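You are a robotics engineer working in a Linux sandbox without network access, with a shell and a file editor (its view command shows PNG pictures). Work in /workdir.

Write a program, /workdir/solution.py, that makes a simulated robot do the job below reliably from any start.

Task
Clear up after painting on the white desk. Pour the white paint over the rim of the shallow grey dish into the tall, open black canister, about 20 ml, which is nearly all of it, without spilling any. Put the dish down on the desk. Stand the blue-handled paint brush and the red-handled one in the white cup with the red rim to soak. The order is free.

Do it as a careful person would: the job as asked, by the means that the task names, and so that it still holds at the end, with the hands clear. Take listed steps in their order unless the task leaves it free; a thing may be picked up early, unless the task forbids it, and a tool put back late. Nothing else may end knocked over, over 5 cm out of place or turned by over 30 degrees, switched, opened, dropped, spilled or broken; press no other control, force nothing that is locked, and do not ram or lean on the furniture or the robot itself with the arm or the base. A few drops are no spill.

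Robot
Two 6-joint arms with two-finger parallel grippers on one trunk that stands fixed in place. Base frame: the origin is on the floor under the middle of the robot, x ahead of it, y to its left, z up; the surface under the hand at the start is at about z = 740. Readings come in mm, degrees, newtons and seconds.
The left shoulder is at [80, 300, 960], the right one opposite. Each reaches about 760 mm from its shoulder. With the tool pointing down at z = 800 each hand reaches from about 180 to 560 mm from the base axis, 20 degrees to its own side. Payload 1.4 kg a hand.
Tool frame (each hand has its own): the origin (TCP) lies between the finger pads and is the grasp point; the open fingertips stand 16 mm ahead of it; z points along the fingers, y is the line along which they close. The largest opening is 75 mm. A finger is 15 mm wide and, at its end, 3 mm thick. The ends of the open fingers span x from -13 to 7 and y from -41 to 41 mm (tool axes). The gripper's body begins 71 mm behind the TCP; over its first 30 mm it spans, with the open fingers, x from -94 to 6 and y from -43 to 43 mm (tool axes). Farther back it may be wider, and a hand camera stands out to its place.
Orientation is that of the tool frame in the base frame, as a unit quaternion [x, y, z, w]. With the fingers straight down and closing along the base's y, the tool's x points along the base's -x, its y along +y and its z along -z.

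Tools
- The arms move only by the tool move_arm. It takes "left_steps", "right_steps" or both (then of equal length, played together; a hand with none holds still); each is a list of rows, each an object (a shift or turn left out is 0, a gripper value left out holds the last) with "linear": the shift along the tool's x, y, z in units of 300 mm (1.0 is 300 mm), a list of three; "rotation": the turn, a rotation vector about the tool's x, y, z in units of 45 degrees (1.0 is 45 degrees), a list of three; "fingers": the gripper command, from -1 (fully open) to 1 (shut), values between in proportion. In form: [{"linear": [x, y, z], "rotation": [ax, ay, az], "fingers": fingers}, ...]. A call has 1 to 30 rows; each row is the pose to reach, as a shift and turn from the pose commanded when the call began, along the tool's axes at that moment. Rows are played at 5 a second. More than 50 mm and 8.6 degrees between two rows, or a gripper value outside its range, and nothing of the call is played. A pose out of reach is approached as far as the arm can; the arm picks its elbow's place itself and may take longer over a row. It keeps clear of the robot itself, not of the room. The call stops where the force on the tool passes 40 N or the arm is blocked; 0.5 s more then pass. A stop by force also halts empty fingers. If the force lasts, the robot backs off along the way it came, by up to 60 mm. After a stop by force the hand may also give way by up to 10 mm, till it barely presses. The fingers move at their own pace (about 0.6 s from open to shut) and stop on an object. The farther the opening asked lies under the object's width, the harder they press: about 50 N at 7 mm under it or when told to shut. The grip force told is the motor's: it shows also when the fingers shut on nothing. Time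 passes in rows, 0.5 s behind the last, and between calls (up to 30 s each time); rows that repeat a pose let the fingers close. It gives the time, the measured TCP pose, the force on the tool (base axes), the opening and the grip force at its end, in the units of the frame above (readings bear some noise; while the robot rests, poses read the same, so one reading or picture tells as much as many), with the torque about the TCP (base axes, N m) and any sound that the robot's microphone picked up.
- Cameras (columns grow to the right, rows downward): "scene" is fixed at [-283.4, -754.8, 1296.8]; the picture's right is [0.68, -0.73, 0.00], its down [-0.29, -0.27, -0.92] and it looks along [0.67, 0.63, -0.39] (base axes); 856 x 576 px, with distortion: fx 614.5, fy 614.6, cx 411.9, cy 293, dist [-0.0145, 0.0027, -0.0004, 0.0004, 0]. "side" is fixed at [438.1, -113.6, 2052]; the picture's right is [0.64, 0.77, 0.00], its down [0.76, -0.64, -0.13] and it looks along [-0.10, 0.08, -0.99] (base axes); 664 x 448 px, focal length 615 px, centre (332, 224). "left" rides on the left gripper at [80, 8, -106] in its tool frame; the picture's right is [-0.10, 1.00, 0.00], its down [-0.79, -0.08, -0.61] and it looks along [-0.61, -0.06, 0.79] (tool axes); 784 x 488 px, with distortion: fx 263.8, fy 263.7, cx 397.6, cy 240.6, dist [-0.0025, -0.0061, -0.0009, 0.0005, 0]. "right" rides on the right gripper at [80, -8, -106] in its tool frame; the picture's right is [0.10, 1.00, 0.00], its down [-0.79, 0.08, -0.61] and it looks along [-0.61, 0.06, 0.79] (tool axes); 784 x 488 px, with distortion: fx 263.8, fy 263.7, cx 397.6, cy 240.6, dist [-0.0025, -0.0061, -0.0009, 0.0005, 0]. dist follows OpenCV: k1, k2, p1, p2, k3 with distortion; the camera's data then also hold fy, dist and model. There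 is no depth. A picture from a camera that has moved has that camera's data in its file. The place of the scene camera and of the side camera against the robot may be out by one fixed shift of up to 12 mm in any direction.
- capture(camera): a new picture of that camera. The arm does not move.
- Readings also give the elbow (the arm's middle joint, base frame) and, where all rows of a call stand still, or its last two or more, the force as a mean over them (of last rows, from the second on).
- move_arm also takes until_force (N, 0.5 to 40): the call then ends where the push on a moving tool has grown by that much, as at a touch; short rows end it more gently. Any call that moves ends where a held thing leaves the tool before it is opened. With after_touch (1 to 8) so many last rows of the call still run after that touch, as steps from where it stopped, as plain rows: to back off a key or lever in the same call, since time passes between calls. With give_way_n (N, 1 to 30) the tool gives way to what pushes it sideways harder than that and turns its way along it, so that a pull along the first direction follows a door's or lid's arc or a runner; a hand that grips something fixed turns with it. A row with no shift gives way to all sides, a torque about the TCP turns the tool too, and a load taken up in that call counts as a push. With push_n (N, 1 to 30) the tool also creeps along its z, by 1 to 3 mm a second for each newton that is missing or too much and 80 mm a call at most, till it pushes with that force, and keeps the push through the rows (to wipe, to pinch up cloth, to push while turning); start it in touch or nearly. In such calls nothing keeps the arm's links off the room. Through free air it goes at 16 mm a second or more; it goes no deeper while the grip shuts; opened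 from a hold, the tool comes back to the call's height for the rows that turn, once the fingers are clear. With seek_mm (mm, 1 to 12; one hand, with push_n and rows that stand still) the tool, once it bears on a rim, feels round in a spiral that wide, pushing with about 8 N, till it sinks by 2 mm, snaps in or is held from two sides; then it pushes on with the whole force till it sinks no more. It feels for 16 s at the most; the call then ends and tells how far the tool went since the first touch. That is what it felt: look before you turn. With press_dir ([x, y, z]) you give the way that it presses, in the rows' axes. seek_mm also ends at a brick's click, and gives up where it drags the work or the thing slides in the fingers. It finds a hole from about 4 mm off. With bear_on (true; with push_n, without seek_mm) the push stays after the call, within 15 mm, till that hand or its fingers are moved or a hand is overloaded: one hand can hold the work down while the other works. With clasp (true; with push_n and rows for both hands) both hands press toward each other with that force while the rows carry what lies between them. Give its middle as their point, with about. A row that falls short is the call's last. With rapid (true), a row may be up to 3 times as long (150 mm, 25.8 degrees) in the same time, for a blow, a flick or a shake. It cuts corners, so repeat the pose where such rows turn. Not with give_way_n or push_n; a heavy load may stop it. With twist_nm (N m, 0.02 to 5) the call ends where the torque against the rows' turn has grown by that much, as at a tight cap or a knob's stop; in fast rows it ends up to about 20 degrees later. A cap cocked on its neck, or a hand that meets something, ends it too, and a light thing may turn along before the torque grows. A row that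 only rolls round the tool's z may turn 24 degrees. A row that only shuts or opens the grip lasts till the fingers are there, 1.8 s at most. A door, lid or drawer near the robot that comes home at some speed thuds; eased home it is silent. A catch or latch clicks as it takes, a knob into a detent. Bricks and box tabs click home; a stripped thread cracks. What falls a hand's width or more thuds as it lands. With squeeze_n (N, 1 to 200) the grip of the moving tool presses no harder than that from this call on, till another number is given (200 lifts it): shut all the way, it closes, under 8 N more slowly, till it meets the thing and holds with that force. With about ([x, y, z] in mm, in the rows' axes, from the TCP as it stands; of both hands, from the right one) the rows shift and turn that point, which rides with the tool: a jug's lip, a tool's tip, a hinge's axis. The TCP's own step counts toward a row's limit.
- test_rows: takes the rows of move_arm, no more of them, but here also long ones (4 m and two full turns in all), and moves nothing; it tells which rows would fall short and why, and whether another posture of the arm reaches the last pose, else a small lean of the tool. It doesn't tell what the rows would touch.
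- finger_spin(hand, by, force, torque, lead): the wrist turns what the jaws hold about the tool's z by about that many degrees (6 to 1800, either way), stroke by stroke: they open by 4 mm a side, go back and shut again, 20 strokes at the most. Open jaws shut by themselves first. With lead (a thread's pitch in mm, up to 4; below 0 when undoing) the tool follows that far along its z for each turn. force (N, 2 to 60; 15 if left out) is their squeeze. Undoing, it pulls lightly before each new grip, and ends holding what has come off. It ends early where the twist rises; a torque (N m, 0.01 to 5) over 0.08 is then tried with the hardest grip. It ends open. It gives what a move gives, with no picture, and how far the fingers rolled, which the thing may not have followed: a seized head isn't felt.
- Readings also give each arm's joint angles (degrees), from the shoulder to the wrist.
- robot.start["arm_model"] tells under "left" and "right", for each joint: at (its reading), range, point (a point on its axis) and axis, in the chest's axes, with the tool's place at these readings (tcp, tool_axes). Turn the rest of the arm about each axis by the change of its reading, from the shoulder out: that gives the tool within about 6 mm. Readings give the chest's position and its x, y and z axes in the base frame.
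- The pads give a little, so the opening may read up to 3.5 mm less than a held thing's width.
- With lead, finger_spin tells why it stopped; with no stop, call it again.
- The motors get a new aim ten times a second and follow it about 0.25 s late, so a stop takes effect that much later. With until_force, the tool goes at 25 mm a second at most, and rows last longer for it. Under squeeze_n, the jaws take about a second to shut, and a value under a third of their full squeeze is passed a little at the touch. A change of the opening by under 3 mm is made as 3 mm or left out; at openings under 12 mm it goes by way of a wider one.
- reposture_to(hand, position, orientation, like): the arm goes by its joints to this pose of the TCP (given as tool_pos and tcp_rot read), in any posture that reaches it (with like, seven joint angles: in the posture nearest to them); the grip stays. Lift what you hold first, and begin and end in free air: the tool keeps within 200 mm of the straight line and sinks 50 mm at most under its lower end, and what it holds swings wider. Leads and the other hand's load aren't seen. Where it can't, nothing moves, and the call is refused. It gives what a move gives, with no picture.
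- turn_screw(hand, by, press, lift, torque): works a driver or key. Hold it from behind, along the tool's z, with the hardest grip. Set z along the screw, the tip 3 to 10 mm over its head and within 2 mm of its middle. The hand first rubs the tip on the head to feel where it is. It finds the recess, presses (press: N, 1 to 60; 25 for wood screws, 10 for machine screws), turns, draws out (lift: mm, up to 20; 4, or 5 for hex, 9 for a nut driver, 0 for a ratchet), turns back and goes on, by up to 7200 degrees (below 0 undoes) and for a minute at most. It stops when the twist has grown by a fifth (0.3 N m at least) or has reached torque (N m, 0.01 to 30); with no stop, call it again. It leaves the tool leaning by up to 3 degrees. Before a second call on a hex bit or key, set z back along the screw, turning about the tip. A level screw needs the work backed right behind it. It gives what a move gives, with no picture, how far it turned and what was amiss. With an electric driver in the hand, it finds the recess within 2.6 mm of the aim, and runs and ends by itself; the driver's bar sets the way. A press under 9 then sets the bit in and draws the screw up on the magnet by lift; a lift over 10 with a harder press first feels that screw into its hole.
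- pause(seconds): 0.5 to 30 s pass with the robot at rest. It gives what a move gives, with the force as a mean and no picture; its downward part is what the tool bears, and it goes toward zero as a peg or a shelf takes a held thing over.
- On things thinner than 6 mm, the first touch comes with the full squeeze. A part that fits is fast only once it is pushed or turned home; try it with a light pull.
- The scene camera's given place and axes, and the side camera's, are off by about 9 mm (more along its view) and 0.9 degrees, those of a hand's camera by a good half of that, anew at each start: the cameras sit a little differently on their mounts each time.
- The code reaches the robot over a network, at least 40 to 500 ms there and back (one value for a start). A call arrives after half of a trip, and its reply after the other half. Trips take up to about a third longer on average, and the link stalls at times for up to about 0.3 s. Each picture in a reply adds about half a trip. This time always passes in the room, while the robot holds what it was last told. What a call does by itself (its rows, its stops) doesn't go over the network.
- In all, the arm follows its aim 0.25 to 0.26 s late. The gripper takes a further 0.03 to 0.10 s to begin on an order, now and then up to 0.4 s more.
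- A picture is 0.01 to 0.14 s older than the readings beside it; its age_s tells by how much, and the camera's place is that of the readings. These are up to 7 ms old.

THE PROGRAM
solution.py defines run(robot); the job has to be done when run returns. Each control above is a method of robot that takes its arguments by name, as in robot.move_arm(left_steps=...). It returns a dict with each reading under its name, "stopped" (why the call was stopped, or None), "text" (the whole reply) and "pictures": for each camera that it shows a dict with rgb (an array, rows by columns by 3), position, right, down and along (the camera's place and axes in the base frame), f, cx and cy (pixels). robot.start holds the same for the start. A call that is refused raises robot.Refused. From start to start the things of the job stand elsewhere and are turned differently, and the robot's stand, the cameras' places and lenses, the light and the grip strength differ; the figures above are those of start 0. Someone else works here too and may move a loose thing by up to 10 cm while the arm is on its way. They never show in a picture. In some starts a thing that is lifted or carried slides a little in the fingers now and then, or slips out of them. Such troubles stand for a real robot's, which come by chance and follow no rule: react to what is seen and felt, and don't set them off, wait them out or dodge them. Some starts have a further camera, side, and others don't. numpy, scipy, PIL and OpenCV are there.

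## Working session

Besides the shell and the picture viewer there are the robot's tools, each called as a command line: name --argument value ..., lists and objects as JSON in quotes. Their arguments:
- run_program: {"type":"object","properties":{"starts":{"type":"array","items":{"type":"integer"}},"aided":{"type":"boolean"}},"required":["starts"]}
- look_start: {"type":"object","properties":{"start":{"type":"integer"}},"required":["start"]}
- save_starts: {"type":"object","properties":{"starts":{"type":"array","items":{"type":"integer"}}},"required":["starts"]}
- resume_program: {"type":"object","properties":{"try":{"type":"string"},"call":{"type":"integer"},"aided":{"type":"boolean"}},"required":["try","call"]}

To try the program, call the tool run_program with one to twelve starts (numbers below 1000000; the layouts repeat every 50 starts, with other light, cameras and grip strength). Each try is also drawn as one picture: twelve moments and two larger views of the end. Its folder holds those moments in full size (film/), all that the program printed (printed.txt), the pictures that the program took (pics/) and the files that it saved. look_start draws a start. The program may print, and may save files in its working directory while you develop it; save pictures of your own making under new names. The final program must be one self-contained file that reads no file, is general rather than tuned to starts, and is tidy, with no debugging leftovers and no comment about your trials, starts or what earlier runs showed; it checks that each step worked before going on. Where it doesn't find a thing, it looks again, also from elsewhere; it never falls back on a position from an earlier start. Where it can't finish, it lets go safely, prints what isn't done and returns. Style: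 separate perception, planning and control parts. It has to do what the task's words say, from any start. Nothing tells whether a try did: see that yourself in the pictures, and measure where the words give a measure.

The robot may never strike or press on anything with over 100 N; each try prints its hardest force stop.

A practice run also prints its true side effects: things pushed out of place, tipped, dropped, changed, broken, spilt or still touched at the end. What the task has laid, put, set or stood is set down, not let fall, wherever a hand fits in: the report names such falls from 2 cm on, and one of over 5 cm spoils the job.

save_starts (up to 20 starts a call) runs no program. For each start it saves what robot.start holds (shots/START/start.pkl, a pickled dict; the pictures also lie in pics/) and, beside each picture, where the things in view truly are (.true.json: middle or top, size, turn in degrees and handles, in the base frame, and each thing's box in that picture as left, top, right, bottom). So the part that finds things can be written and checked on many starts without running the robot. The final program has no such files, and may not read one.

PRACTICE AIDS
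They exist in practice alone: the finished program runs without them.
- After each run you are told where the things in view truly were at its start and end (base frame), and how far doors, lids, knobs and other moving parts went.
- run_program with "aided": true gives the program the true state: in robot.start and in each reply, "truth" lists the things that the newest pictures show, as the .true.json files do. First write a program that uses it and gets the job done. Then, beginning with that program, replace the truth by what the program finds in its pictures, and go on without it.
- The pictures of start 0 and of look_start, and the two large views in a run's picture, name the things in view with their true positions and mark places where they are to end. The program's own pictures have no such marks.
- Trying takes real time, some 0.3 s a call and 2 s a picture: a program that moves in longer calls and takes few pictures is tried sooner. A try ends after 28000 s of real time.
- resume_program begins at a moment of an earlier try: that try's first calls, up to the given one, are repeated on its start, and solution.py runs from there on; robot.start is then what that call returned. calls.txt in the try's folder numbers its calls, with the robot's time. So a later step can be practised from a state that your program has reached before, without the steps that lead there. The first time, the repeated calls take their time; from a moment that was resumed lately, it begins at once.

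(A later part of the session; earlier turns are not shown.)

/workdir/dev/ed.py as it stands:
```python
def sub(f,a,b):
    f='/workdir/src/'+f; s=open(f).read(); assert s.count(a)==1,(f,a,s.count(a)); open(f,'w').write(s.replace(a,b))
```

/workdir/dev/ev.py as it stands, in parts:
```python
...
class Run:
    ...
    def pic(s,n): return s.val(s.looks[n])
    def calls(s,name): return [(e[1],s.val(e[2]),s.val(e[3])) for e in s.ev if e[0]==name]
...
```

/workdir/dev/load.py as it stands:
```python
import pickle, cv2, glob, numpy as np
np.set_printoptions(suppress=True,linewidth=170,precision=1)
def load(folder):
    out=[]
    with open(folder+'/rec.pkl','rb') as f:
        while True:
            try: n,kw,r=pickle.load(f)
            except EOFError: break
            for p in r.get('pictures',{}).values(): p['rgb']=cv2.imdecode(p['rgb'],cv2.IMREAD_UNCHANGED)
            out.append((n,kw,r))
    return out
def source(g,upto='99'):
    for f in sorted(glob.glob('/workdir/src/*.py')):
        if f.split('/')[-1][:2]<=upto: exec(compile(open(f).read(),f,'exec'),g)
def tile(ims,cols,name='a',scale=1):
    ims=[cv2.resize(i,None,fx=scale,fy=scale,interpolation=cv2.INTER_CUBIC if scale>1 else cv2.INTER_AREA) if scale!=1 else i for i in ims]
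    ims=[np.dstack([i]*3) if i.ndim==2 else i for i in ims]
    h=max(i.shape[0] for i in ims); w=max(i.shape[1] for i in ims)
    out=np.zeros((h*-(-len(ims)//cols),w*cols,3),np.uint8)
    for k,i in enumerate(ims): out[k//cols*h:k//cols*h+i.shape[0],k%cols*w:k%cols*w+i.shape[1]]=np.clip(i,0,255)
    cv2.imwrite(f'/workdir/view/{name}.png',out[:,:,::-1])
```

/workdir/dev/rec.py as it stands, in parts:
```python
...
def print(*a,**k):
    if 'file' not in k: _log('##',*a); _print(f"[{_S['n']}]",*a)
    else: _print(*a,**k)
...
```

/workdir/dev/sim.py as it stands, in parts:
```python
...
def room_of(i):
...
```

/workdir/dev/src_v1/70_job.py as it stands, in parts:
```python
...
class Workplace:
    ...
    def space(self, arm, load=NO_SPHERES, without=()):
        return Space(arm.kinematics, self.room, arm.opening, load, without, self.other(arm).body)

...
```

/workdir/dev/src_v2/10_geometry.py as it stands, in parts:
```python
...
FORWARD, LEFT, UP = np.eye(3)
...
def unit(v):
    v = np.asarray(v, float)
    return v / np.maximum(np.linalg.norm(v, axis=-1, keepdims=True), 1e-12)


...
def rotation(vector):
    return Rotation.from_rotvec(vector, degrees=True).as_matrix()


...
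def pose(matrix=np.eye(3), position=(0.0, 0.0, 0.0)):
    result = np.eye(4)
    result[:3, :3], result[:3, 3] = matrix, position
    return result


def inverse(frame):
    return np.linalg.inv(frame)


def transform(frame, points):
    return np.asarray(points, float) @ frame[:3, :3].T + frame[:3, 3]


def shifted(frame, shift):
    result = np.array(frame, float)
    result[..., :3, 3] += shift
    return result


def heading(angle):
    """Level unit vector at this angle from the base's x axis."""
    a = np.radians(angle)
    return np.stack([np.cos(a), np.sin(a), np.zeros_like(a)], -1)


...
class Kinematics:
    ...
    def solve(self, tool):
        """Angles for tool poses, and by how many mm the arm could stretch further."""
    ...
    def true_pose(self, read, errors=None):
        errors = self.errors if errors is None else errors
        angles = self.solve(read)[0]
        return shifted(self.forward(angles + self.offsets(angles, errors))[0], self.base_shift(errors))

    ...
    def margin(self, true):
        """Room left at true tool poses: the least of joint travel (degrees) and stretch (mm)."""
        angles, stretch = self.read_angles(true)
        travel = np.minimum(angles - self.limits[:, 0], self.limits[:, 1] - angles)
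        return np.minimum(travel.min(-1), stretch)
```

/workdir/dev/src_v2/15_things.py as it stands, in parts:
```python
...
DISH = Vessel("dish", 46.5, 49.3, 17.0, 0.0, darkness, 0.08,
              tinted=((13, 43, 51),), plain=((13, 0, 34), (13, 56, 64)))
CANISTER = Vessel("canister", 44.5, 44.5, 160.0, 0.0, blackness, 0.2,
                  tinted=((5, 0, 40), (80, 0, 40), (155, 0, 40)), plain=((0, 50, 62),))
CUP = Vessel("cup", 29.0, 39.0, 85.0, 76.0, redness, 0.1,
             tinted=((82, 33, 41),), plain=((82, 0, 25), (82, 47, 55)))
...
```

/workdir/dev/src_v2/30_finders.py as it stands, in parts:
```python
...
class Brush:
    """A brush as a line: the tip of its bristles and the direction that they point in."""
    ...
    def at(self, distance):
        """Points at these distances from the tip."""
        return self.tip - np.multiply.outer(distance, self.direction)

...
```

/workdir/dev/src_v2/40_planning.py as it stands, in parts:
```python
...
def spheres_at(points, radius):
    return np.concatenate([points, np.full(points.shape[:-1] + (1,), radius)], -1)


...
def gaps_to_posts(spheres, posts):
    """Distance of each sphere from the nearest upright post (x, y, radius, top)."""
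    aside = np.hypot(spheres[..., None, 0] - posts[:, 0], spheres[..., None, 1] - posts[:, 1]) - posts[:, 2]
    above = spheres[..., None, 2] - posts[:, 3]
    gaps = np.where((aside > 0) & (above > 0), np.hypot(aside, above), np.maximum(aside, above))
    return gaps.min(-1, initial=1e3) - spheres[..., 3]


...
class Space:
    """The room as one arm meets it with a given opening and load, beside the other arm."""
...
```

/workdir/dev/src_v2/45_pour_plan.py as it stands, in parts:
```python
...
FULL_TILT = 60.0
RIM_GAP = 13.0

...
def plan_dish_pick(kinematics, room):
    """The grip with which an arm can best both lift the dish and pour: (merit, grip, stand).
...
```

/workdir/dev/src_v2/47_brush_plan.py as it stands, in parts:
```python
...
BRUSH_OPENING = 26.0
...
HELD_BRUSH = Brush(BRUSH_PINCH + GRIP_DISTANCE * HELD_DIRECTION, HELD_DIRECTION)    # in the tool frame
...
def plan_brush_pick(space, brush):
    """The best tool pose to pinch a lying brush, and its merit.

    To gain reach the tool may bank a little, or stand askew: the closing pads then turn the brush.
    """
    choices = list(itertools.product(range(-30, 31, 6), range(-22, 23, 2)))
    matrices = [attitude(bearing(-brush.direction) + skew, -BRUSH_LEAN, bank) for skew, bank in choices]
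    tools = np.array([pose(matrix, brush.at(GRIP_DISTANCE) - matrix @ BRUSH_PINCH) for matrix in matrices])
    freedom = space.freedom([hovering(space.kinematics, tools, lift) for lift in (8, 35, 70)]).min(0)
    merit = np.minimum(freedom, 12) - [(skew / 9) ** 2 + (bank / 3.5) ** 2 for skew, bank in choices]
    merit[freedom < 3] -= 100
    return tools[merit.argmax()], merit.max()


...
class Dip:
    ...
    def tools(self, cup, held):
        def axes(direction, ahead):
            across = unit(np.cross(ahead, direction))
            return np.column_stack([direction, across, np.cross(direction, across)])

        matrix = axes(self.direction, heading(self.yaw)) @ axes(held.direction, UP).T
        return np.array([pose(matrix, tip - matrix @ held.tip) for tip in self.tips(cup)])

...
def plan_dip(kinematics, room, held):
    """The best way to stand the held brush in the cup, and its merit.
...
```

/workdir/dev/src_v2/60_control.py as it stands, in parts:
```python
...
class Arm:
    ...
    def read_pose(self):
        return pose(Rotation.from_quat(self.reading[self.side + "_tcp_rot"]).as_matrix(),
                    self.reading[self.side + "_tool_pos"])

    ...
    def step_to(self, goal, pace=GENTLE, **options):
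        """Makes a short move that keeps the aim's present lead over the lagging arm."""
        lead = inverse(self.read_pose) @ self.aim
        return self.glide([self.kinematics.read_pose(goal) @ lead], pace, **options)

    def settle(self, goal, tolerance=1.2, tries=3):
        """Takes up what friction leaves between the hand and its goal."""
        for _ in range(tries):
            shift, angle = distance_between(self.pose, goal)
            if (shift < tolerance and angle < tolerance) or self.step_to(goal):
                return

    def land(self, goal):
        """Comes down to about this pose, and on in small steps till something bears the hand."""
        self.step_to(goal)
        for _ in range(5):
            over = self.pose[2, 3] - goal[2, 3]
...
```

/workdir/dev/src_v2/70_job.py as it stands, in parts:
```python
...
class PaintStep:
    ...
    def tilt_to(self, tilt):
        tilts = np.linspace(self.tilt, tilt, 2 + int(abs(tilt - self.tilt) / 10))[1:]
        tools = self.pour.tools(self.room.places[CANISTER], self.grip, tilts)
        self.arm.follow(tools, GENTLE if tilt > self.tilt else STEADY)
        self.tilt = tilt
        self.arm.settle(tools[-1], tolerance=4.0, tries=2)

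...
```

```bash
cd /workdir/dev; cat > v6.py <<'E'
from ev import *
for f in sorted(glob.glob('/workdir/runs/'+sys.argv[1]+'*')):
    r=Run(f.split('/')[-1]); M=[(i,kw,x) for i,(n,kw,x) in enumerate(r.L) if n=='move_arm' and 'right_steps' in kw]
    for j,(i,kw,x) in enumerate(M):
        if kw['right_steps'][0].get('fingers')==1:
            k=r.pic([n for n in r.looks if n<i and r.looks[n][2]=='right'][-1]).kinematics
            j0=max(q for q in range(j) if M[q][0]<max(n for n in r.looks if n<i))
            out=[]
            for q in range(j0+2,j+1):
                y=M[q][2]; T=k.true_pose(pose(Rotation.from_quat(y['right_tcp_rot']).as_matrix(),y['right_tool_pos']))
                fg=M[q][1]['right_steps'][0].get('fingers')
                out.append(('' if fg is None else '*')+f"{transform(T,[-3,0,15])[2]-740:.1f}({y['right_force'][2]:.0f})")
            print(f[-2:],i,' '.join(out),'w',x['right_width'],'b',round(np.degrees(np.arcsin(T[2,1]))))
E
python3 v6.py 022
```

```text
19 117 14.1(3) 3.7(1) 0.2(2) -1.3(3) -1.3(4) *-1.4(5) -1.3(2) -1.5(5) *-1.5(4) w 5.1 b 1
19 148 14.9(2) 0.2(1) -0.4(3) *-1.7(1) -1.6(2) -1.6(4) *-1.6(3) w 4.7 b -6
20 111 14.1(1) 3.3(2) -1.1(2) -1.3(2) *-1.4(3) -1.4(2) -1.5(4) *-1.6(4) w 4.6 b -1
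20 143 13.6(1) 13.7(2) 4.0(1) 0.9(1) -0.7(0) -1.1(2) *-1.9(4) -1.8(2) -2.1(3) *-1.8(2) w 5.0 b -4
21 122 13.6(1) 14.4(1) 5.1(2) -0.4(2) -3.1(2) -3.4(3) *-3.4(4) -3.1(3) -3.1(3) *-3.2(2) w 5.0 b 0
21 154 12.9(1) 13.4(0) 10.5(-0) -3.0(-1) -3.3(1) *-2.2(0) -2.3(-1) -1.8(2) *0.3(1) w 4.6 b -1
23 110 14.1(2) 4.9(2) 1.0(2) 0.9(4) *0.6(4) 0.6(4) 0.6(4) *0.5(5) w 5.1 b 0
23 143 14.3(0) 14.3(1) 3.6(2) 1.0(2) 0.8(4) *0.7(2) 0.3(2) 0.3(4) *0.0(4) w 5.1 b -4
24 120 14.4(1) 14.4(0) 14.4(1) 3.6(2) 0.4(1) -1.6(1) -1.9(4) *-2.0(3) -1.9(3) -2.0(3) *-2.1(4) w 5.1 b 0
24 153 13.8(0) 13.9(0) 13.0(-0) 9.2(1) 0.9(1) -1.0(2) -1.1(3) *-1.3(2) -1.6(4) -1.5(3) *-1.1(3) w 4.7 b -4
25 116 14.7(1) 2.4(1) -1.4(1) -1.8(3) *-1.8(3) -1.7(2) -2.2(5) *-2.2(4) w 5.2 b 1
25 145 13.0(1) -0.0(2) -0.6(1) *-1.1(1) -2.4(1) -3.1(3) *-3.0(1) w 5.2 b -2
26 122 14.1(1) 12.5(-0) 11.5(-1) 8.4(2) 1.0(1) -1.9(1) -3.2(3) -3.3(4) *-3.7(4) -3.5(2) -3.5(4) *-3.6(4) w 5.1 b 0
26 155 14.9(0) 14.9(1) 12.1(0) 4.8(2) -0.4(2) -2.3(1) -2.7(4) *-3.0(4) -2.9(2) -3.1(4) *-3.3(3) w 5.1 b -3
27 118 14.5(1) 1.4(2) -0.3(2) -2.2(2) -2.4(4) *-2.5(4) -2.3(3) -2.6(4) *-2.7(4) w 4.9 b 1
27 151 13.7(-0) 12.7(0) 10.8(-1) 6.6(1) 1.4(0) -0.5(3) -2.9(2) -3.0(3) *-3.0(4) -2.8(3) -2.9(5) *-3.2(4) w 4.6 b 0
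28 118 15.9(1) 12.4(2) 12.8(-0) 3.5(1) 2.8(2) *2.7(1) -1.0(2) -1.1(3) *-1.0(4) w 5.2 b 0
28 150 14.2(1) 5.3(1) -0.1(2) -0.3(2) *-1.1(3) -0.9(2) -1.4(3) *-1.2(4) w 5.2 b -4
29 117 14.3(2) 3.3(2) -1.5(2) -2.9(2) -3.1(3) *-3.1(3) -2.7(3) -2.9(3) *-3.1(3) w 5.2 b 0
29 151 12.5(1) 6.2(-0) 24.4(0) -3.5(0) -1.0(1) *-1.0(1) -4.1(0) -1.3(1) *5.2(2) w 0.0 b -1
29 179 16.4(0) 15.1(1) 12.0(-0) -4.4(1) -1.5(1) *-2.3(0) 0.7(0) -0.6(1) -4.8(1) -4.7(3) *-5.0(3) w 5.2 b 0
30 121 14.4(2) 14.4(1) 14.4(1) 4.2(1) 1.0(5) 1.0(5) *0.8(5) 0.8(4) 0.5(5) *0.4(5) w 5.2 b 1
30 153 15.5(2) 4.3(2) 0.5(2) 0.3(2) *-0.4(4) -0.3(2) -0.3(5) *-0.4(4) w 5.2 b -1
31 114 14.6(1) 0.9(3) -1.6(2) -1.8(3) *-2.1(3) -1.9(4) -2.1(5) *-2.2(4) w 5.1 b 0
31 145 13.6(0) 1.4(1) -2.4(2) -2.7(3) *-2.6(1) -2.6(1) -3.1(2) *-3.1(2) w 5.1 b -2
```

```bash
cd /workdir/dev; cat > v7.py <<'E'
from ev import *
r=Run(sys.argv[1]); a,b=int(sys.argv[2]),int(sys.argv[3]); h=sys.argv[4]
k=r.pic([n for n in r.looks if n<a and r.looks[n][2]==h][-1]).kinematics
st=r.L[0][2]; rp=lambda y: pose(Rotation.from_quat(y[h+'_tcp_rot']).as_matrix(),y[h+'_tool_pos'])
aim=rp(st)
for i,(n,kw,x) in enumerate(r.L):
    if n=='move_arm' and h+'_steps' in kw:
        s=kw[h+'_steps'][-1]; aim=aim@pose(rotation(np.array(s['rotation'])*45),np.array(s['linear'])*300)
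        if x['stopped'] or any('reach' in q for q in x): aim=rp(x)
        if a<=i<=b:
            A,sa=k.solve(aim); B,sb=k.solve(rp(x))
            print(i,len(kw[h+'_steps']),'aim',aim[:3,3],'got',rp(x)[:3,3],'stretch',round(sa,1),round(sb,1),'ang',B[1:4],'lag',(A-B)[:5],'t',x['time'])
E
python3 v7.py 022_start29 141 151 right;python3 v7.py 022_start29 168 179 right; python3 v7.py 022_start21 145 154 right; python3 v7.py 022_start23 136 143 right
```

```text
142 7 aim [ 582.4 -197.6  779.1] got [ 581.7 -195.7  783.5] stretch 2.5 3.0 ang [77.3 12.3 88. ] lag [-0.1  1.1 -1.1  0.3 -0.3] t 244.9
143 3 aim [ 583.2 -199.5  774.8] got [ 583.3 -195.9  777. ] stretch 1.9 2.4 ang [78.7 11.  87.9] lag [-0.2  0.8 -1.   0.7 -0.5] t 246.1
144 2 aim [ 582.3 -201.2  776.9] got [ 578.4 -199.   770.4] stretch 2.1 3.1 ang [78.7 12.6 87.7] lag [-0.2  0.5 -2.3  1.2 -0.4] t 247.2
145 4 aim [ 586.2 -199.8  785.7] got [ 586.4 -197.   789.2] stretch 1.4 1.3 ang [78.8  8.1 90. ] lag [-0.2  0.2  0.5 -0.4 -0.2] t 248.6
146 7 aim [ 582.5 -200.4  761.6] got [ 581.3 -199.   760.9] stretch 3.6 4.7 ang [78.3 15.5 84.2] lag [-0.2  0.9 -2.   1.2 -0. ] t 250.6
147 2 aim [ 583.9 -198.8  758.6] got [ 585.1 -197.6  763.6] stretch 2.8 3.4 ang [79.2 13.1 85.1] lag [-0.1  1.1 -1.1  0.6  0. ] t 251.7
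148 3 aim [ 583.9 -198.8  758.6] got [ 584.8 -197.5  763.6] stretch 2.8 2.8 ang [79.8 11.9 85.8] lag [-0.1  0.5  0.  -0.2  0.1] t 253.1
149 2 aim [ 581.8 -198.8  760.2] got [ 582.5 -198.6  760.4] stretch 3.6 4.8 ang [78.3 15.7 83.8] lag [-0.   1.1 -2.1  1.5  0.1] t 254.1
150 2 aim [ 582.1 -197.7  757.1] got [ 583.9 -197.7  763.3] stretch 2.8 4.1 ang [78.5 14.5 84.4] lag [-0.   2.  -2.7  1.6  0.2] t 255.1
151 3 aim [ 582.1 -197.7  757.1] got [ 586.4 -197.3  769.9] stretch 2.8 2.8 ang [79. 12. 86.] lag [ 0.   1.5 -0.1 -0.1  0.3] t 256.5
168 7 aim [ 583.2 -198.3  779.3] got [ 583.1 -195.3  782.7] stretch 7.6 8.0 ang [73.5 20.2 83.3] lag [-0.2  0.7 -0.5  0.2 -0.5] t 292.1
169 2 aim [ 583.4 -201.3  775.9] got [ 584.3 -197.4  781.5] stretch 7.3 7.9 ang [73.7 20.1 83.2] lag [-0.2  1.1 -0.9  0.6 -0.6] t 293.1
170 2 aim [ 582.2 -202.2  773.6] got [ 583.9 -199.1  780.1] stretch 7.0 6.5 ang [74.9 18.1 84.6] lag [-0.2  0.4  0.7 -0.4 -0.3] t 294.2
171 2 aim [ 581.6 -201.4  772.8] got [ 583.2 -199.4  777. ] stretch 8.1 6.9 ang [74.9 18.7 84.1] lag [-0.1 -0.3  1.6 -0.9 -0. ] t 295.2
172 4 aim [ 581.9 -200.1  761. ] got [ 580.1 -200.2  760.4] stretch 9.8 10.3 ang [74.7 22.9 80.5] lag [-0.1  0.1 -0.5 -0.   0.2] t 296.8
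173 3 aim [ 585.4 -198.1  758.2] got [ 586.  -198.3  763.7] stretch 8.7 9.5 ang [74.8 22.  79.9] lag [-0.1  1.  -0.9  0.2  0.3] t 298.0
174 3 aim [ 585.4 -198.1  758.2] got [ 586.6 -198.1  763. ] stretch 8.7 9.6 ang [74.9 22.1 79.6] lag [-0.1  1.  -1.   0.5  0.4] t 299.4
175 2 aim [ 582.2 -198.2  760.4] got [ 583.1 -197.9  765.7] stretch 8.0 9.1 ang [74.7 21.6 81.1] lag [-0.   1.3 -1.4  0.7  0.1] t 300.4
176 2 aim [ 582.6 -198.6  757.4] got [ 582.9 -198.3  764.3] stretch 7.7 8.5 ang [75.3 20.8 81.6] lag [ 0.   1.3 -1.   0.1 -0.1] t 301.4
177 2 aim [ 583.2 -198.5  754.3] got [ 584.  -197.2  760.3] stretch 8.1 8.9 ang [75.5 21.3 80.5] lag [-0.1  1.2 -1.   0.4 -0. ] t 302.4
178 2 aim [ 582.8 -199.4  751.2] got [ 585.1 -197.1  760.4] stretch 8.3 7.7 ang [76.2 19.9 81.2] lag [-0.2  0.7  0.7 -0.7  0.1] t 303.5
179 3 aim [ 582.8 -199.4  751.2] got [ 584.1 -197.9  760.1] stretch 8.3 8.7 ang [75.6 21.1 80.6] lag [-0.1  1.3 -0.6 -0.1  0.1] t 304.9
145 7 aim [ 580.6 -198.9  777.5] got [ 581.5 -195.8  784.4] stretch 0.7 1.2 ang [79.4  7.8 90.6] lag [-0.2  1.8 -1.9  0.9 -0.3] t 258.8
146 3 aim [ 579.5 -202.2  770.7] got [ 580.6 -198.   776.1] stretch 0.1 0.5 ang [81.8  4.9 91.9] lag [-0.2  1.8 -2.2  1.2 -0.6] t 260.1
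147 2 aim [ 579.5 -203.1  772.1] got [ 580.7 -199.9  776.7] stretch 0.4 0.4 ang [82.1  4.2 92.4] lag [-0.2  0.5  0.1  0.  -0.4] t 261.2
148 2 aim [ 579.4 -202.2  772.9] got [ 579.8 -200.1  773.7] stretch 0.7 0.5 ang [82.   5.1 91.9] lag [-0.1 -0.3  0.9 -0.3 -0.2] t 262.2
149 4 aim [ 580.2 -201.   762.7] got [ 580.2 -199.5  760.2] stretch 2.0 1.1 ang [82.2  7.6 89. ] lag [-0.1 -1.5  2.5 -1.2 -0.1] t 263.7
150 2 aim [ 580.7 -200.4  759.7] got [ 578.  -200.   759.9] stretch 3.2 3.0 ang [80.  12.3 86.7] lag [-0.2 -0.2  0.4 -0.8  0.2] t 264.7
151 3 aim [ 580.7 -200.4  759.7] got [ 579.  -199.8  761. ] stretch 3.2 3.0 ang [79.9 12.3 86.6] lag [-0.2 -0.1  0.5 -0.7  0.2] t 266.2
152 2 aim [ 582.3 -199.5  762.2] got [ 581.  -198.9  761. ] stretch 2.1 2.3 ang [80.5 10.9 87. ] lag [-0.1  0.1 -0.5  0.2 -0.1] t 267.2
153 2 aim [ 582.  -199.5  759.1] got [ 580.6 -198.9  761.5] stretch 2.0 2.5 ang [80.3 11.3 86.9] lag [-0.1  0.8 -1.1  0.2 -0.2] t 268.3
154 3 aim [ 582.  -199.5  759.1] got [ 583.1 -197.6  763.7] stretch 2.0 2.1 ang [80.5 10.3 87. ] lag [-0.1  0.6 -0.2  0.1 -0.2] t 269.7
136 2 aim [ 531.  -210.4  769.1] got [ 530.7 -208.8  771.6] stretch 56.9 58.3 ang [57.4 55.  65.3] lag [-0.2  0.6 -0.6  0.5  0.1] t 270.8
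137 4 aim [ 531.2 -210.   755.5] got [ 532.3 -207.9  760.9] stretch 57.8 57.7 ang [58.9 54.7 64.1] lag [-0.3  0.6  0.1 -0.2  0.3] t 272.4
138 2 aim [ 529.9 -210.4  752.5] got [ 532.7 -207.9  758.2] stretch 59.4 58.9 ang [58.9 55.3 63.2] lag [-0.2  0.6  0.2 -0.   0.2] t 273.6
139 2 aim [ 528.1 -210.9  749.5] got [ 532.6 -207.9  758.1] stretch 59.9 58.3 ang [59.1 55.  63.4] lag [-0.2  0.7  0.7 -0.4  0.1] t 274.9
140 3 aim [ 528.1 -210.9  749.5] got [ 532.7 -207.9  758. ] stretch 59.9 58.4 ang [59.  55.1 63.4] lag [-0.2  0.7  0.7 -0.4 -0.1] t 276.6
141 2 aim [ 526.3 -211.4  749.6] got [ 532.2 -207.4  757.6] stretch 60.7 58.5 ang [59.1 55.1 63.4] lag [-0.2  0.5  1.1 -0.4 -0.2] t 277.8
142 2 aim [ 525.  -212.4  746.6] got [ 532.2 -207.4  757.6] stretch 61.6 59.4 ang [58.9 55.5 62.9] lag [-0.3  0.9  1.1 -0.3 -0.1] t 279.0
143 3 aim [ 525.  -212.4  746.6] got [ 531.3 -207.9  757.3] stretch 61.6 59.7 ang [58.9 55.7 63. ] lag [-0.3  0.9  0.9 -0.4 -0. ] t 280.6
```

```bash
cd /workdir/dev; cat > v8.py <<'E'
from ev import *
for f in sorted(sum([glob.glob('/workdir/runs/'+p+'*') for p in sys.argv[1:]],[])):
    r=Run(f.split('/')[-1]); C=r.calls('find_held_dish'); can=[c[2] for c in r.calls('find_vessel') if c[1][0] is CANISTER and c[2] is not None and c[0]<C[-1][0]][-1]
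    out=[]
    for n,a,g in C:
        p=a[0]; fr=p.tool@inverse(g); tilt=np.degrees(np.arccos(fr[2,2])); st=p.kinematics.solve(p.read_tool)[1]
        if tilt>7:
            ax=fr[:3,2]; lip=transform(fr,17*UP)-49.3*unit(UP-ax*ax[2]); 
            ar=heading(np.arange(0,360,5.)); pts=transform(fr,np.vstack([46.5*ar,49.3*ar+17*UP]))-can
            near=np.hypot(*pts[:,:2].T)<50
            out.append(f'{tilt:.0f}°:{np.hypot(*(lip-can)[:2]):.0f},{pts[near,2].min()-160:.0f}')
            s=st
    print(f[-2:],'pick stretch',round(C[0][1][0].kinematics.solve(C[0][1][0].read_tool)[1]),'pour stretch',round(s),*out)
E
python3 v8.py 021 022
```

```text
12 pick stretch 93 pour stretch 85 10°:6,12 21°:4,12 27°:3,12 36°:2,14 44°:5,12 52°:3,12
40 pick stretch 60 pour stretch 83 11°:5,9 20°:5,13 28°:4,17 36°:4,13 44°:5,12 51°:4,15
49 pick stretch 136 pour stretch 16 10°:5,10 20°:4,-3 28°:4,13 36°:6,13 44°:5,17 51°:5,17
72 pick stretch 195 pour stretch 27 11°:5,11 19°:4,13 28°:5,14 35°:4,14 43°:3,13 51°:5,19
19 pick stretch 104 pour stretch 65 11°:6,12 21°:4,11 27°:4,12 37°:5,15 43°:4,14 50°:4,15
20 pick stretch 99 pour stretch 13 10°:4,9 19°:5,13 28°:3,14 36°:6,15 44°:6,14 50°:5,17
21 pick stretch 96 pour stretch 56 10°:5,13 20°:4,14 29°:4,10 36°:2,19 44°:6,12 51°:2,15
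23 pick stretch 182 pour stretch 46 10°:6,12 20°:3,9 28°:5,13 37°:4,14 44°:5,15 50°:4,11
24 pick stretch 234 pour stretch 36 10°:5,13 21°:5,12 29°:4,10 35°:5,13 44°:6,20 51°:6,12
25 pick stretch 125 pour stretch 86 10°:5,13 20°:4,13 29°:5,12 36°:5,13 44°:4,12 50°:5,14
26 pick stretch 123 pour stretch 57 10°:4,10 20°:4,11 28°:4,12 36°:4,13 44°:5,18 51°:5,19
27 pick stretch 97 pour stretch 43 10°:4,13 20°:4,12 28°:4,16 36°:4,14 44°:4,15 51°:3,16
28 pick stretch 108 pour stretch 70 10°:4,12 21°:3,14 29°:3,13 37°:5,13 44°:3,15 50°:2,13
29 pick stretch 142 pour stretch 12 10°:4,16 20°:4,2 28°:4,14 35°:4,15 43°:4,16 50°:4,12
30 pick stretch 233 pour stretch 42 10°:5,15 21°:4,9 28°:5,13 35°:3,11 44°:5,13 50°:5,16
31 pick stretch 148 pour stretch 75 11°:5,12 19°:4,12 29°:5,13 35°:4,17 44°:4,13 51°:4,13
```

```bash
cd /workdir/dev; grep -n "find_held_dish\|plan_dish" ../runs/021_start49/log.txt | cut -c1-40 | head -12 | tr '\n' ' '; echo; python3 v7.py 021_start49 58 82 left; echo; python3 v7.py 022_start29 60 80 left
```

```text
9:[36 66s] plan_dish_pick -> [-9.74,T([- 10:[36 66s] plan_dish_pick -> [-320.11,T 17:[50 100s] find_held_dish P50 T([-1.4  18:[52 104s] find_held_dish P52 T([-2.1  19:[54 108s] find_held_dish P54 T([-2.1  20:[56 113s] find_held_dish P56 T([-2.1  21:[58 118s] find_held_dish P58 T([-2.1  23:[62 126s] find_held_dish P62 T([-2.1  24:[67 133s] find_held_dish P67 T([-2.1  25:[70 137s] find_held_dish P70 T([-2.1  26:[74 143s] find_held_dish P74 T([-2.1  27:[79 150s] find_held_dish P79 T([-2.1  
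61 10 aim [681.9 207.1 954.9] got [679.6 207.8 952.5] stretch 11.0 11.1 ang [57.4 23.8 54.7] lag [-0.2  0.1 -0.1 -0.8  0.8] t 126.0
64 9 aim [679.9 203.9 969.8] got [677.7 205.2 961.4] stretch 8.5 9.6 ang [58.5 22.1 53.8] lag [-0.2  0.1 -1.3 -0.   0.8] t 130.3
65 3 aim [681.9 202.5 978.2] got [681.  203.4 978.9] stretch 7.4 6.6 ang [59.  18.4 55.1] lag [-0.2 -0.2  1.1 -1.4  0.9] t 131.8
66 3 aim [680.8 203.  969.1] got [678.6 203.8 952.6] stretch 9.3 10.4 ang [59.2 23.  52.4] lag [-0.1 -0.7 -1.3  0.   0.5] t 133.4
69 7 aim [680.  198.7 978.2] got [678.4 199.8 977. ] stretch 6.8 7.4 ang [60.1 19.4 52. ] lag [-0.2  0.6 -0.8 -0.4  0.9] t 137.4
72 7 aim [677.7 192.6 986.8] got [677.  193.  978.3] stretch 8.6 9.2 ang [60.9 21.7 45.9] lag [-0.2 -0.2 -0.8 -0.3  0.9] t 141.2
73 3 aim [678.2 192.2 995.2] got [678.6 192.8 986.3] stretch 8.0 8.4 ang [60.9 20.8 45.3] lag [-0.2 -0.4 -0.5 -0.2  0.9] t 142.7
76 8 aim [676.2 185.3 995.1] got [676.  185.8 985.1] stretch 13.6 13.8 ang [60.1 26.5 35.6] lag [-0.1 -0.6 -0.2 -0.8  0.6] t 146.8
77 4 aim [ 676.2  184.7 1005.1] got [677.3 185.  990.1] stretch 13.5 13.1 ang [60.3 25.8 34.9] lag [-0.1 -1.5  0.4 -0.9  0.6] t 148.5
78 3 aim [ 675.1  185.1 1010.1] got [674.7 186.  997.8] stretch 14.0 14.6 ang [58.7 27.3 34.6] lag [-0.1 -0.6 -0.6 -0.6  0.6] t 150.1
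81 7 aim [ 675.2  178.2 1001.6] got [ 674.5  179.6 1004. ] stretch 16.4 16.0 ang [59.6 28.6 26.6] lag [-0.2  0.5  0.4 -1.9  0.7] t 154.2

60 12 aim [646.9 341.  944.2] got [643.1 338.  936. ] stretch 20.1 19.3 ang [51.6 31.5 61. ] lag [ 0.3 -0.9  0.6 -1.5 -0.1] t 104.2
64 9 aim [642.2 337.9 960.4] got [637.7 339.3 948.2] stretch 22.5 24.5 ang [48.1 35.4 59.2] lag [-0.2 -0.3 -1.5  0.1  0.1] t 111.6
65 4 aim [646.3 336.4 972.8] got [642.9 338.6 962.4] stretch 20.6 22.0 ang [47.8 33.6 59.4] lag [-0.3 -0.3 -1.1 -0.   0.2] t 113.1
68 9 aim [640.6 332.3 974.9] got [636.3 334.  969.3] stretch 19.0 21.2 ang [47.6 33.  61.1] lag [-0.2  0.6 -1.8  0.3  0.2] t 116.3
69 3 aim [644.8 330.5 980.5] got [642.7 332.6 980.5] stretch 16.7 16.2 ang [48.9 28.8 62.6] lag [-0.3 -0.1  0.4 -0.9  0.4] t 117.5
70 3 aim [642.7 330.2 974.8] got [640.3 331.8 962.8] stretch 19.4 19.8 ang [49.1 31.9 61. ] lag [-0.3 -0.9 -0.3 -0.5  0.6] t 118.7
73 7 aim [640.8 326.2 985.4] got [638.7 326.2 979.8] stretch 16.7 17.9 ang [48.9 30.3 61.8] lag [-0.1  0.1 -1.   0.1  0.5] t 121.5
74 3 aim [642.9 326.2 991.1] got [641.2 326.4 986.2] stretch 15.6 16.8 ang [48.9 29.3 61.7] lag [-0.1  0.2 -1.   0.2  0.4] t 122.8
77 7 aim [641.3 319.3 995.7] got [640.8 320.4 995.9] stretch 11.6 11.1 ang [51.6 23.8 64.8] lag [-0.2 -0.2  0.6 -0.7  0.4] t 125.6
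80 8 aim [ 640.3  309.8 1003.6] got [ 638.7  310.2 1004. ] stretch 8.6 9.8 ang [53.  22.4 64.6] lag [-0.2  1.  -1.5  0.5  0.7] t 128.6
```

```bash
cd /workdir/dev; python3 - <<'E'
from ed import sub
sub('60_control.py','''        self.step_to(goal)
        for _ in range(5):
            over = self.pose[2, 3] - goal[2, 3]
            stopped = self.step_to(shifted(goal, (over - np.clip(over, 3, 5)) * UP))
            if stopped or (over < 3 and self.pose[2, 3] - goal[2, 3] > over - 1):
                return
''','''        for _ in range(8):
            over, lead = self.pose[2, 3] - goal[2, 3], self.read_pose[2, 3] - self.aim[2, 3]
            if lead > (10 if over < 3 else 16) or self.step_to(shifted(goal, min(over - 3.5, 0) * UP)):
                return
''')
sub('45_pour_plan.py','RIM_GAP = 13.0','RIM_GAP = 22.0')
sub('70_job.py','self.arm.settle(tools[-1], tolerance=4.0, tries=2)','self.arm.settle(tools[-1], tolerance=10.0, tries=1)')
sub('47_brush_plan.py','''    merit = np.minimum(freedom, 12) - [(skew / 9) ** 2 + (bank / 3.5) ** 2 for skew, bank in choices]
''','''    ease = np.clip(space.kinematics.margin(tools), 0, 20) / 2
    merit = np.minimum(freedom, 12) + ease - [(skew / 9) ** 2 + (bank / 3.5) ** 2 for skew, bank in choices]
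''')
sub('47_brush_plan.py','''    To gain reach the tool may bank a little, or stand askew: the closing pads then turn the brush.
''','''    An outstretched arm moves jerkily. To gain reach the tool may bank a little, or stand askew:
    the closing pads then turn the brush.
''')
E
cat u10.py sim.py
```

```text
from sim import *
import collections
B=collections.Counter(); Ls=collections.Counter(); worst=[]
for i in range(50):
    r=room_of(i); k=KK['left']; m,g,s=plan_dish_pick(k,r); w,pm=plan_pour(Space(k,r,3.,without=(DISH,)),r.places[CANISTER],g)
    Ls[(round(np.degrees(np.arcsin(g[0,2]))),int(np.sign(g[1,3])),round(np.linalg.norm(w.offset)))]+=1
    if m<10: print('pour',i,round(m),round(pm))
    k=KK['right']
    for n,b in r.lying.items():
        T,m=plan_brush_pick(Space(k,r,BRUSH_OPENING),b); key=(n[0],int(b.tip[0]),round(np.degrees(np.arcsin(T[2,1]))),round(bearing(T[:3,0])+90)); B[key]+=1
        if n[0]=='r' and b.tip[0]>570: worst.append((i,int(b.tip[0]),int(b.tip[1])))
    d,dm=plan_dip(k,r,HELD_BRUSH); r.standing['b']=Brush(np.array([-10.,0,6]),unit([-.5,0,-1])); d2,dm2=plan_dip(k,r,HELD_BRUSH)
    if min(dm,dm2)<20: print('dip',i,round(dm),round(dm2))
print(sorted(Ls.items())); print(sorted(B.items())); print(worst)
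import sys,time; sys.path.insert(0,'/workdir/dev')
from load import *; source(globals(),'59'); from truth import *
s0=start(0); KK={h:Kinematics(s0['arm_model'][h],np.array(s0['chest position'])) for h in('left','right')}
def room_of(i):
    T=truth(i); r=Room(); d=np.array(T['white hobby desk'][0]['top'])
    for v,n in((DISH,'mixing dish'),(CUP,'rinsing cup'),(CANISTER,'canister')): r.places[v]=np.r_[T[n][0]['centre'][:2],740.]
    r.places[LID]=d+[-80,270,0]
    P=[(146,-150,26,948),(126,-135,26,890),(166,-122,26,890),(146,-128,26,900),(35,-485,26,905)]+[(x,372,26,865) for x in range(-170,150,20)]
    r.clutter=np.array(P,float)+[d[0],d[1],0,0]
    for n,o in(('blue brush',(-59,-219)),('red brush',(21,-239))): r.lying[n]=Brush(d+[o[0],o[1]-89,3.7],np.array([0,-1.,0]))
    return r
```

```bash
cd /workdir/dev; cat > v9.py <<'E'
from sim import *
rng=np.random.default_rng(int(sys.argv[2])); what=sys.argv[1]; bad=0;N=0
def free(r,v,p,rad):
    return all(np.hypot(*(p-q)[:2])>rad+w.radius+15 for w,q in r.places.items() if w is not v) and gaps_to_posts(spheres_at(p,rad),r.clutter)>0
for i in range(50):
    r=room_of(i)
    for _ in range(50):
        sh=rng.uniform(50,100)*heading(rng.uniform(0,360))
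        if what in('canister','cup','dish'):
            v={'canister':CANISTER,'cup':CUP,'dish':DISH}[what]
            if free(r,v,r.places[v]+sh,v.radius): r.places[v]=r.places[v]+sh; break
        else:
            b=r.lying[what+' brush']; b=Brush(b.tip+sh,b.direction)
            if all(free(r,None,p,0) for p in b.at(np.arange(0,179,20.))): r.lying[what+' brush']=b; break
    N+=1
    if what in('canister','dish'):
        m,g,s=max((plan_dish_pick(KK[h],r) for h in KK),key=lambda o:o[0])
        if m<-50: bad+=1; print(i,r.places[v][:2],round(m),end='; ')
    else:
        for n,b in r.lying.items():
            ms=[(plan_brush_pick(Space(KK[h],r,BRUSH_OPENING),b),plan_dip(KK[h],r,HELD_BRUSH)[1]) for h in KK]
            ok=[(round(p[1]),round(np.degrees(np.arcsin(p[0][2,1])))) for p,d in ms if p[1]>-50 and d>-50]
            if not ok: bad+=1; print(i,n,b.at(120)[:2],'cup',r.places[CUP][:2],[(round(p[1]),round(max(d,-999))) for p,d in ms]); break
            elif abs(max(ok)[1])>10: print(i,'bank',max(ok),end='; ')
print(what,'infeasible',bad,'of',N)
E
(python3 u10.py > /tmp/u10.txt; python3 v9.py cup 1 >> /tmp/u10.txt; python3 v9.py red 1 >> /tmp/u10.txt) & (python3 v9.py canister 1; python3 v9.py dish 1; python3 v9.py blue 1) > /tmp/v9.txt; wait; cat /tmp/u10.txt /tmp/v9.txt | cut -c1-600
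```

```text
pour 5 6 2
pour 49 -21 -9
[((30, -1, 0), 6), ((30, 1, 0), 16), ((34, -1, 0), 3), ((34, 1, 0), 14), ((38, -1, 0), 2), ((38, 1, 0), 5), ((42, 1, 0), 3), ((46, 1, 12), 1)]
[(('b', 401, 0, 0), 10), (('b', 451, 0, 0), 28), (('b', 501, 0, 0), 11), (('b', 551, 0, 0), 1), (('r', 481, -2, 6), 10), (('r', 531, -2, 6), 28), (('r', 581, -6, 12), 1), (('r', 581, -4, 6), 7), (('r', 581, -2, 6), 3), (('r', 631, -10, 17), 1)]
[(5, 581, -328), (6, 581, -378), (9, 581, -328), (21, 581, -328), (28, 581, -378), (29, 581, -328), (34, 581, -328), (38, 581, -278), (39, 581, -328), (40, 631, -328), (42, 581, -328), (49, 581, -378)]
48 bank (-43, -22); cup infeasible 0 of 50
0 bank (-7, -16); 1 bank (2, -12); 4 bank (-25, -18); 11 bank (-12, -18); 13 bank (0, -14); 14 bank (-12, -16); 16 bank (1, -12); 18 bank (-16, -18); 26 bank (2, -12); 29 bank (-7, -16); 33 bank (-23, -18); 36 bank (-22, -18); 37 bank (-1, -14); 38 bank (0, -14); 40 bank (-18, -18); 44 bank (-11, -16); red infeasible 0 of 50
29 [754.5 273.2] -63; 49 [712.6  47.7] -171; canister infeasible 2 of 50
dish infeasible 0 of 50
40 bank (-3, -14); blue infeasible 0 of 50
```

```bash
cd /workdir/dev; cat p8.py build.sh; sed -n 95,190p ../src/30_finders.py
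```

```text
def run(robot):
    global plan_brush_pick
    place = Workplace(robot); place.survey(); room=place.room
    step = BrushStep(place,'blue brush')
    for bank,skew in CFG:
        def plan_brush_pick(space, brush):
            m = attitude(bearing(-brush.direction) + skew, -BRUSH_LEAN, -bank)
            return pose(m, brush.at(GRIP_DISTANCE) - m @ BRUSH_PINCH), -100*(space.kinematics.base[1] > 0)
        try:
            step.pick_up(); arm=step.arm; T=arm.pose
            for off in [(0,40,0),(0,0,0)]: arm.follow([shifted(T,off)])
            print(bank,skew,round(np.degrees(np.arcsin(T[2,1]))),'w',arm.opening)
        except Trouble as e: print(bank,skew,str(e)[:50])
        step.recover()
    step = PaintStep(place)
    for _ in range(3):
        step.pick_up(); print(f'{transform(step.grip,DISH_PINCH)[2]:.1f}',step.arm.opening); step.recover()
CFG = [(0,0),(6,0),(10,6),(14,0),(18,0),(10,12),(14,0)]
#!/bin/bash
# build.sh [probe.py] : sources (+probe) + recorder ; build.sh final : sources only
cd /workdir
if [ "$1" = final ]; then cat src/*.py > solution.py; else cat src/*.py $@ dev/rec.py > solution.py; fi
python3 -m py_compile solution.py && wc -l solution.py
        vessel, pictures, lambda shift, _: pose(position=guess + np.r_[shift, 0]), np.array([20.0, 20.0]))
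    return guess + np.r_[change, 0], agreeing.sum() / max(in_view.sum(), 40, 16 * len(pictures))


def find_vessel(vessel, pictures, area, guess=None):
    """The middle of the standing vessel's foot, or None."""
    step, margin = 3.0, np.array([[-66.0], [66.0]])
    score = mean_of_seen([vessel_likeness(vessel, picture, area + margin, step) for picture in pictures],
                         least=len(pictures) / 5)
    grid = level_grid(area + margin, step, DESK)
    guesses = [grid[index] for index in peaks(score, 4, 13)] + ([] if guess is None else [guess])
    place, support = max((fit_vessel(vessel, pictures, guess) for guess in guesses),
                         key=lambda fit: fit[1], default=(None, 0))
    return place if support > 0.45 else None


@dataclass
class Brush:
    """A brush as a line: the tip of its bristles and the direction that they point in."""

    tip: np.ndarray
    direction: np.ndarray

    def at(self, distance):
        """Points at these distances from the tip."""
        return self.tip - np.multiply.outer(distance, self.direction)

    def seen_from(self, frame):
        return Brush(transform(inverse(frame), self.tip), self.direction @ frame[:3, :3])


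def thin_marks(tint, pictures, points, width):
    """How far the tint stands out at points of a grid, in streaks no wider than `width` cells."""
    layers = np.array([tint(picture.sample(points)) for picture in pictures], np.float32)
    for layer in layers:
        layer -= cv2.morphologyEx(np.nan_to_num(layer), cv2.MORPH_OPEN, np.ones(width, np.uint8))
    return mean_of_seen(np.minimum(layers, 0.45), least=len(pictures) / 6)


def trace_handle(tint, pictures, plane, middle, direction):
    """Follows a handle that lies near this line of a plane; gives the brush and the share seen."""
    along, aside = np.arange(-130.0, 131.0), np.arange(-10.0, 10.1, 0.5)
    for _ in range(3):
        across = np.cross(plane[:3, 2], direction)
        strip = middle + along[:, None, None] * direction + aside[:, None] * across
        marks = thin_marks(tint, pictures, strip, (1, 33))
        seen, marks = np.isfinite(marks[:, len(aside) // 2]), np.nan_to_num(marks)
        mass = np.maximum(marks - 0.06, 0).sum(1)
        tinted = seen * (np.clip(mass / 0.5, 0, 2) - 1)
        centre = along[np.argmax(np.convolve(tinted, np.ones(int(HANDLE_LENGTH) + 1), "same"))]
        used = (np.abs(along - centre) < HANDLE_LENGTH / 2) & (tinted > 0)
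        if used.sum() < 40:
            return None, 0.0
        offsets = np.maximum(marks[used] - 0.06, 0) @ aside / mass[used]
        slope, offset = np.polyfit(along[used] - centre, offsets, 1)
        middle, direction = middle + centre * direction + offset * across, unit(direction + slope * across)
    along = along - centre
    head = np.nan_to_num(thin_marks(darkness, pictures, strip, (1, 33))[:, np.abs(aside) < 3]).mean(1)
    beyond = (np.abs(along) > HANDLE_LENGTH / 2 + 4) & (np.abs(along) < BRUSH_LENGTH - HANDLE_LENGTH / 2 - 4)
    taper = np.polyfit(along[used], np.log(mass[used]), 1)[0] * HANDLE_LENGTH
    direction = direction * np.sign(taper + 20 * np.mean(head[beyond] * np.sign(along[beyond])))
    brush = Brush(middle + (BRUSH_LENGTH - HANDLE_LENGTH / 2) * direction, direction)
    return brush, (marks[used].max(1) > 0.2).sum() / HANDLE_LENGTH


def find_brush(tint, pictures, plane, area):
    """The brush with a handle of this tint that lies in a plane, within an area of it; or None."""
    step = 2.0
    grid = transform(plane, level_grid(area, step, 0.0))
    marks = thin_marks(tint, pictures, grid, (9, 9))
    cells = step * np.stack(np.mgrid[-35:36, -35:36], -1)
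    lines = heading(np.arange(0, 180, 3.0))
    scores = np.nan_to_num([mean_under(marks, (np.abs(cells @ line[:2]) < HANDLE_LENGTH / 2)
                                       & (np.abs(cells @ np.cross(UP, line)[:2]) < 2.5)) for line in lines])
    for index in peaks(scores.max(0) - 0.07, 3, 25):
        direction = plane[:3, :3] @ lines[scores[(slice(None), *index)].argmax()]
        brush, share = trace_handle(tint, pictures, plane, grid[index], direction)
        if share > 0.6:
            return brush
    return None


def find_clutter(landmarks):
    """Posts (x, y, radius, top) that stand for whatever else rises from the desk."""
    points = landmarks[(landmarks[:, 2] > DESK + 15) & (landmarks[:, 2] < DESK + 220)
                       & (np.abs(landmarks[:, :2] - WORK_AREA.mean(0)) < np.ptp(WORK_AREA, axis=0) * 0.65).all(1)]
    for reach, least in ((8, 2), (30, 9)):
        if len(points):
            points = points[cKDTree(points).query_ball_point(points, reach, return_length=True) >= least]
    posts = np.zeros((0, 4))
    for x, y, z in points[np.argsort(-points[:, 2])]:
        if not (np.hypot(posts[:, 0] - x, posts[:, 1] - y) < 14).any():
            posts = np.vstack([posts, (x, y, 26.0, z + 36)])
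    return posts
```

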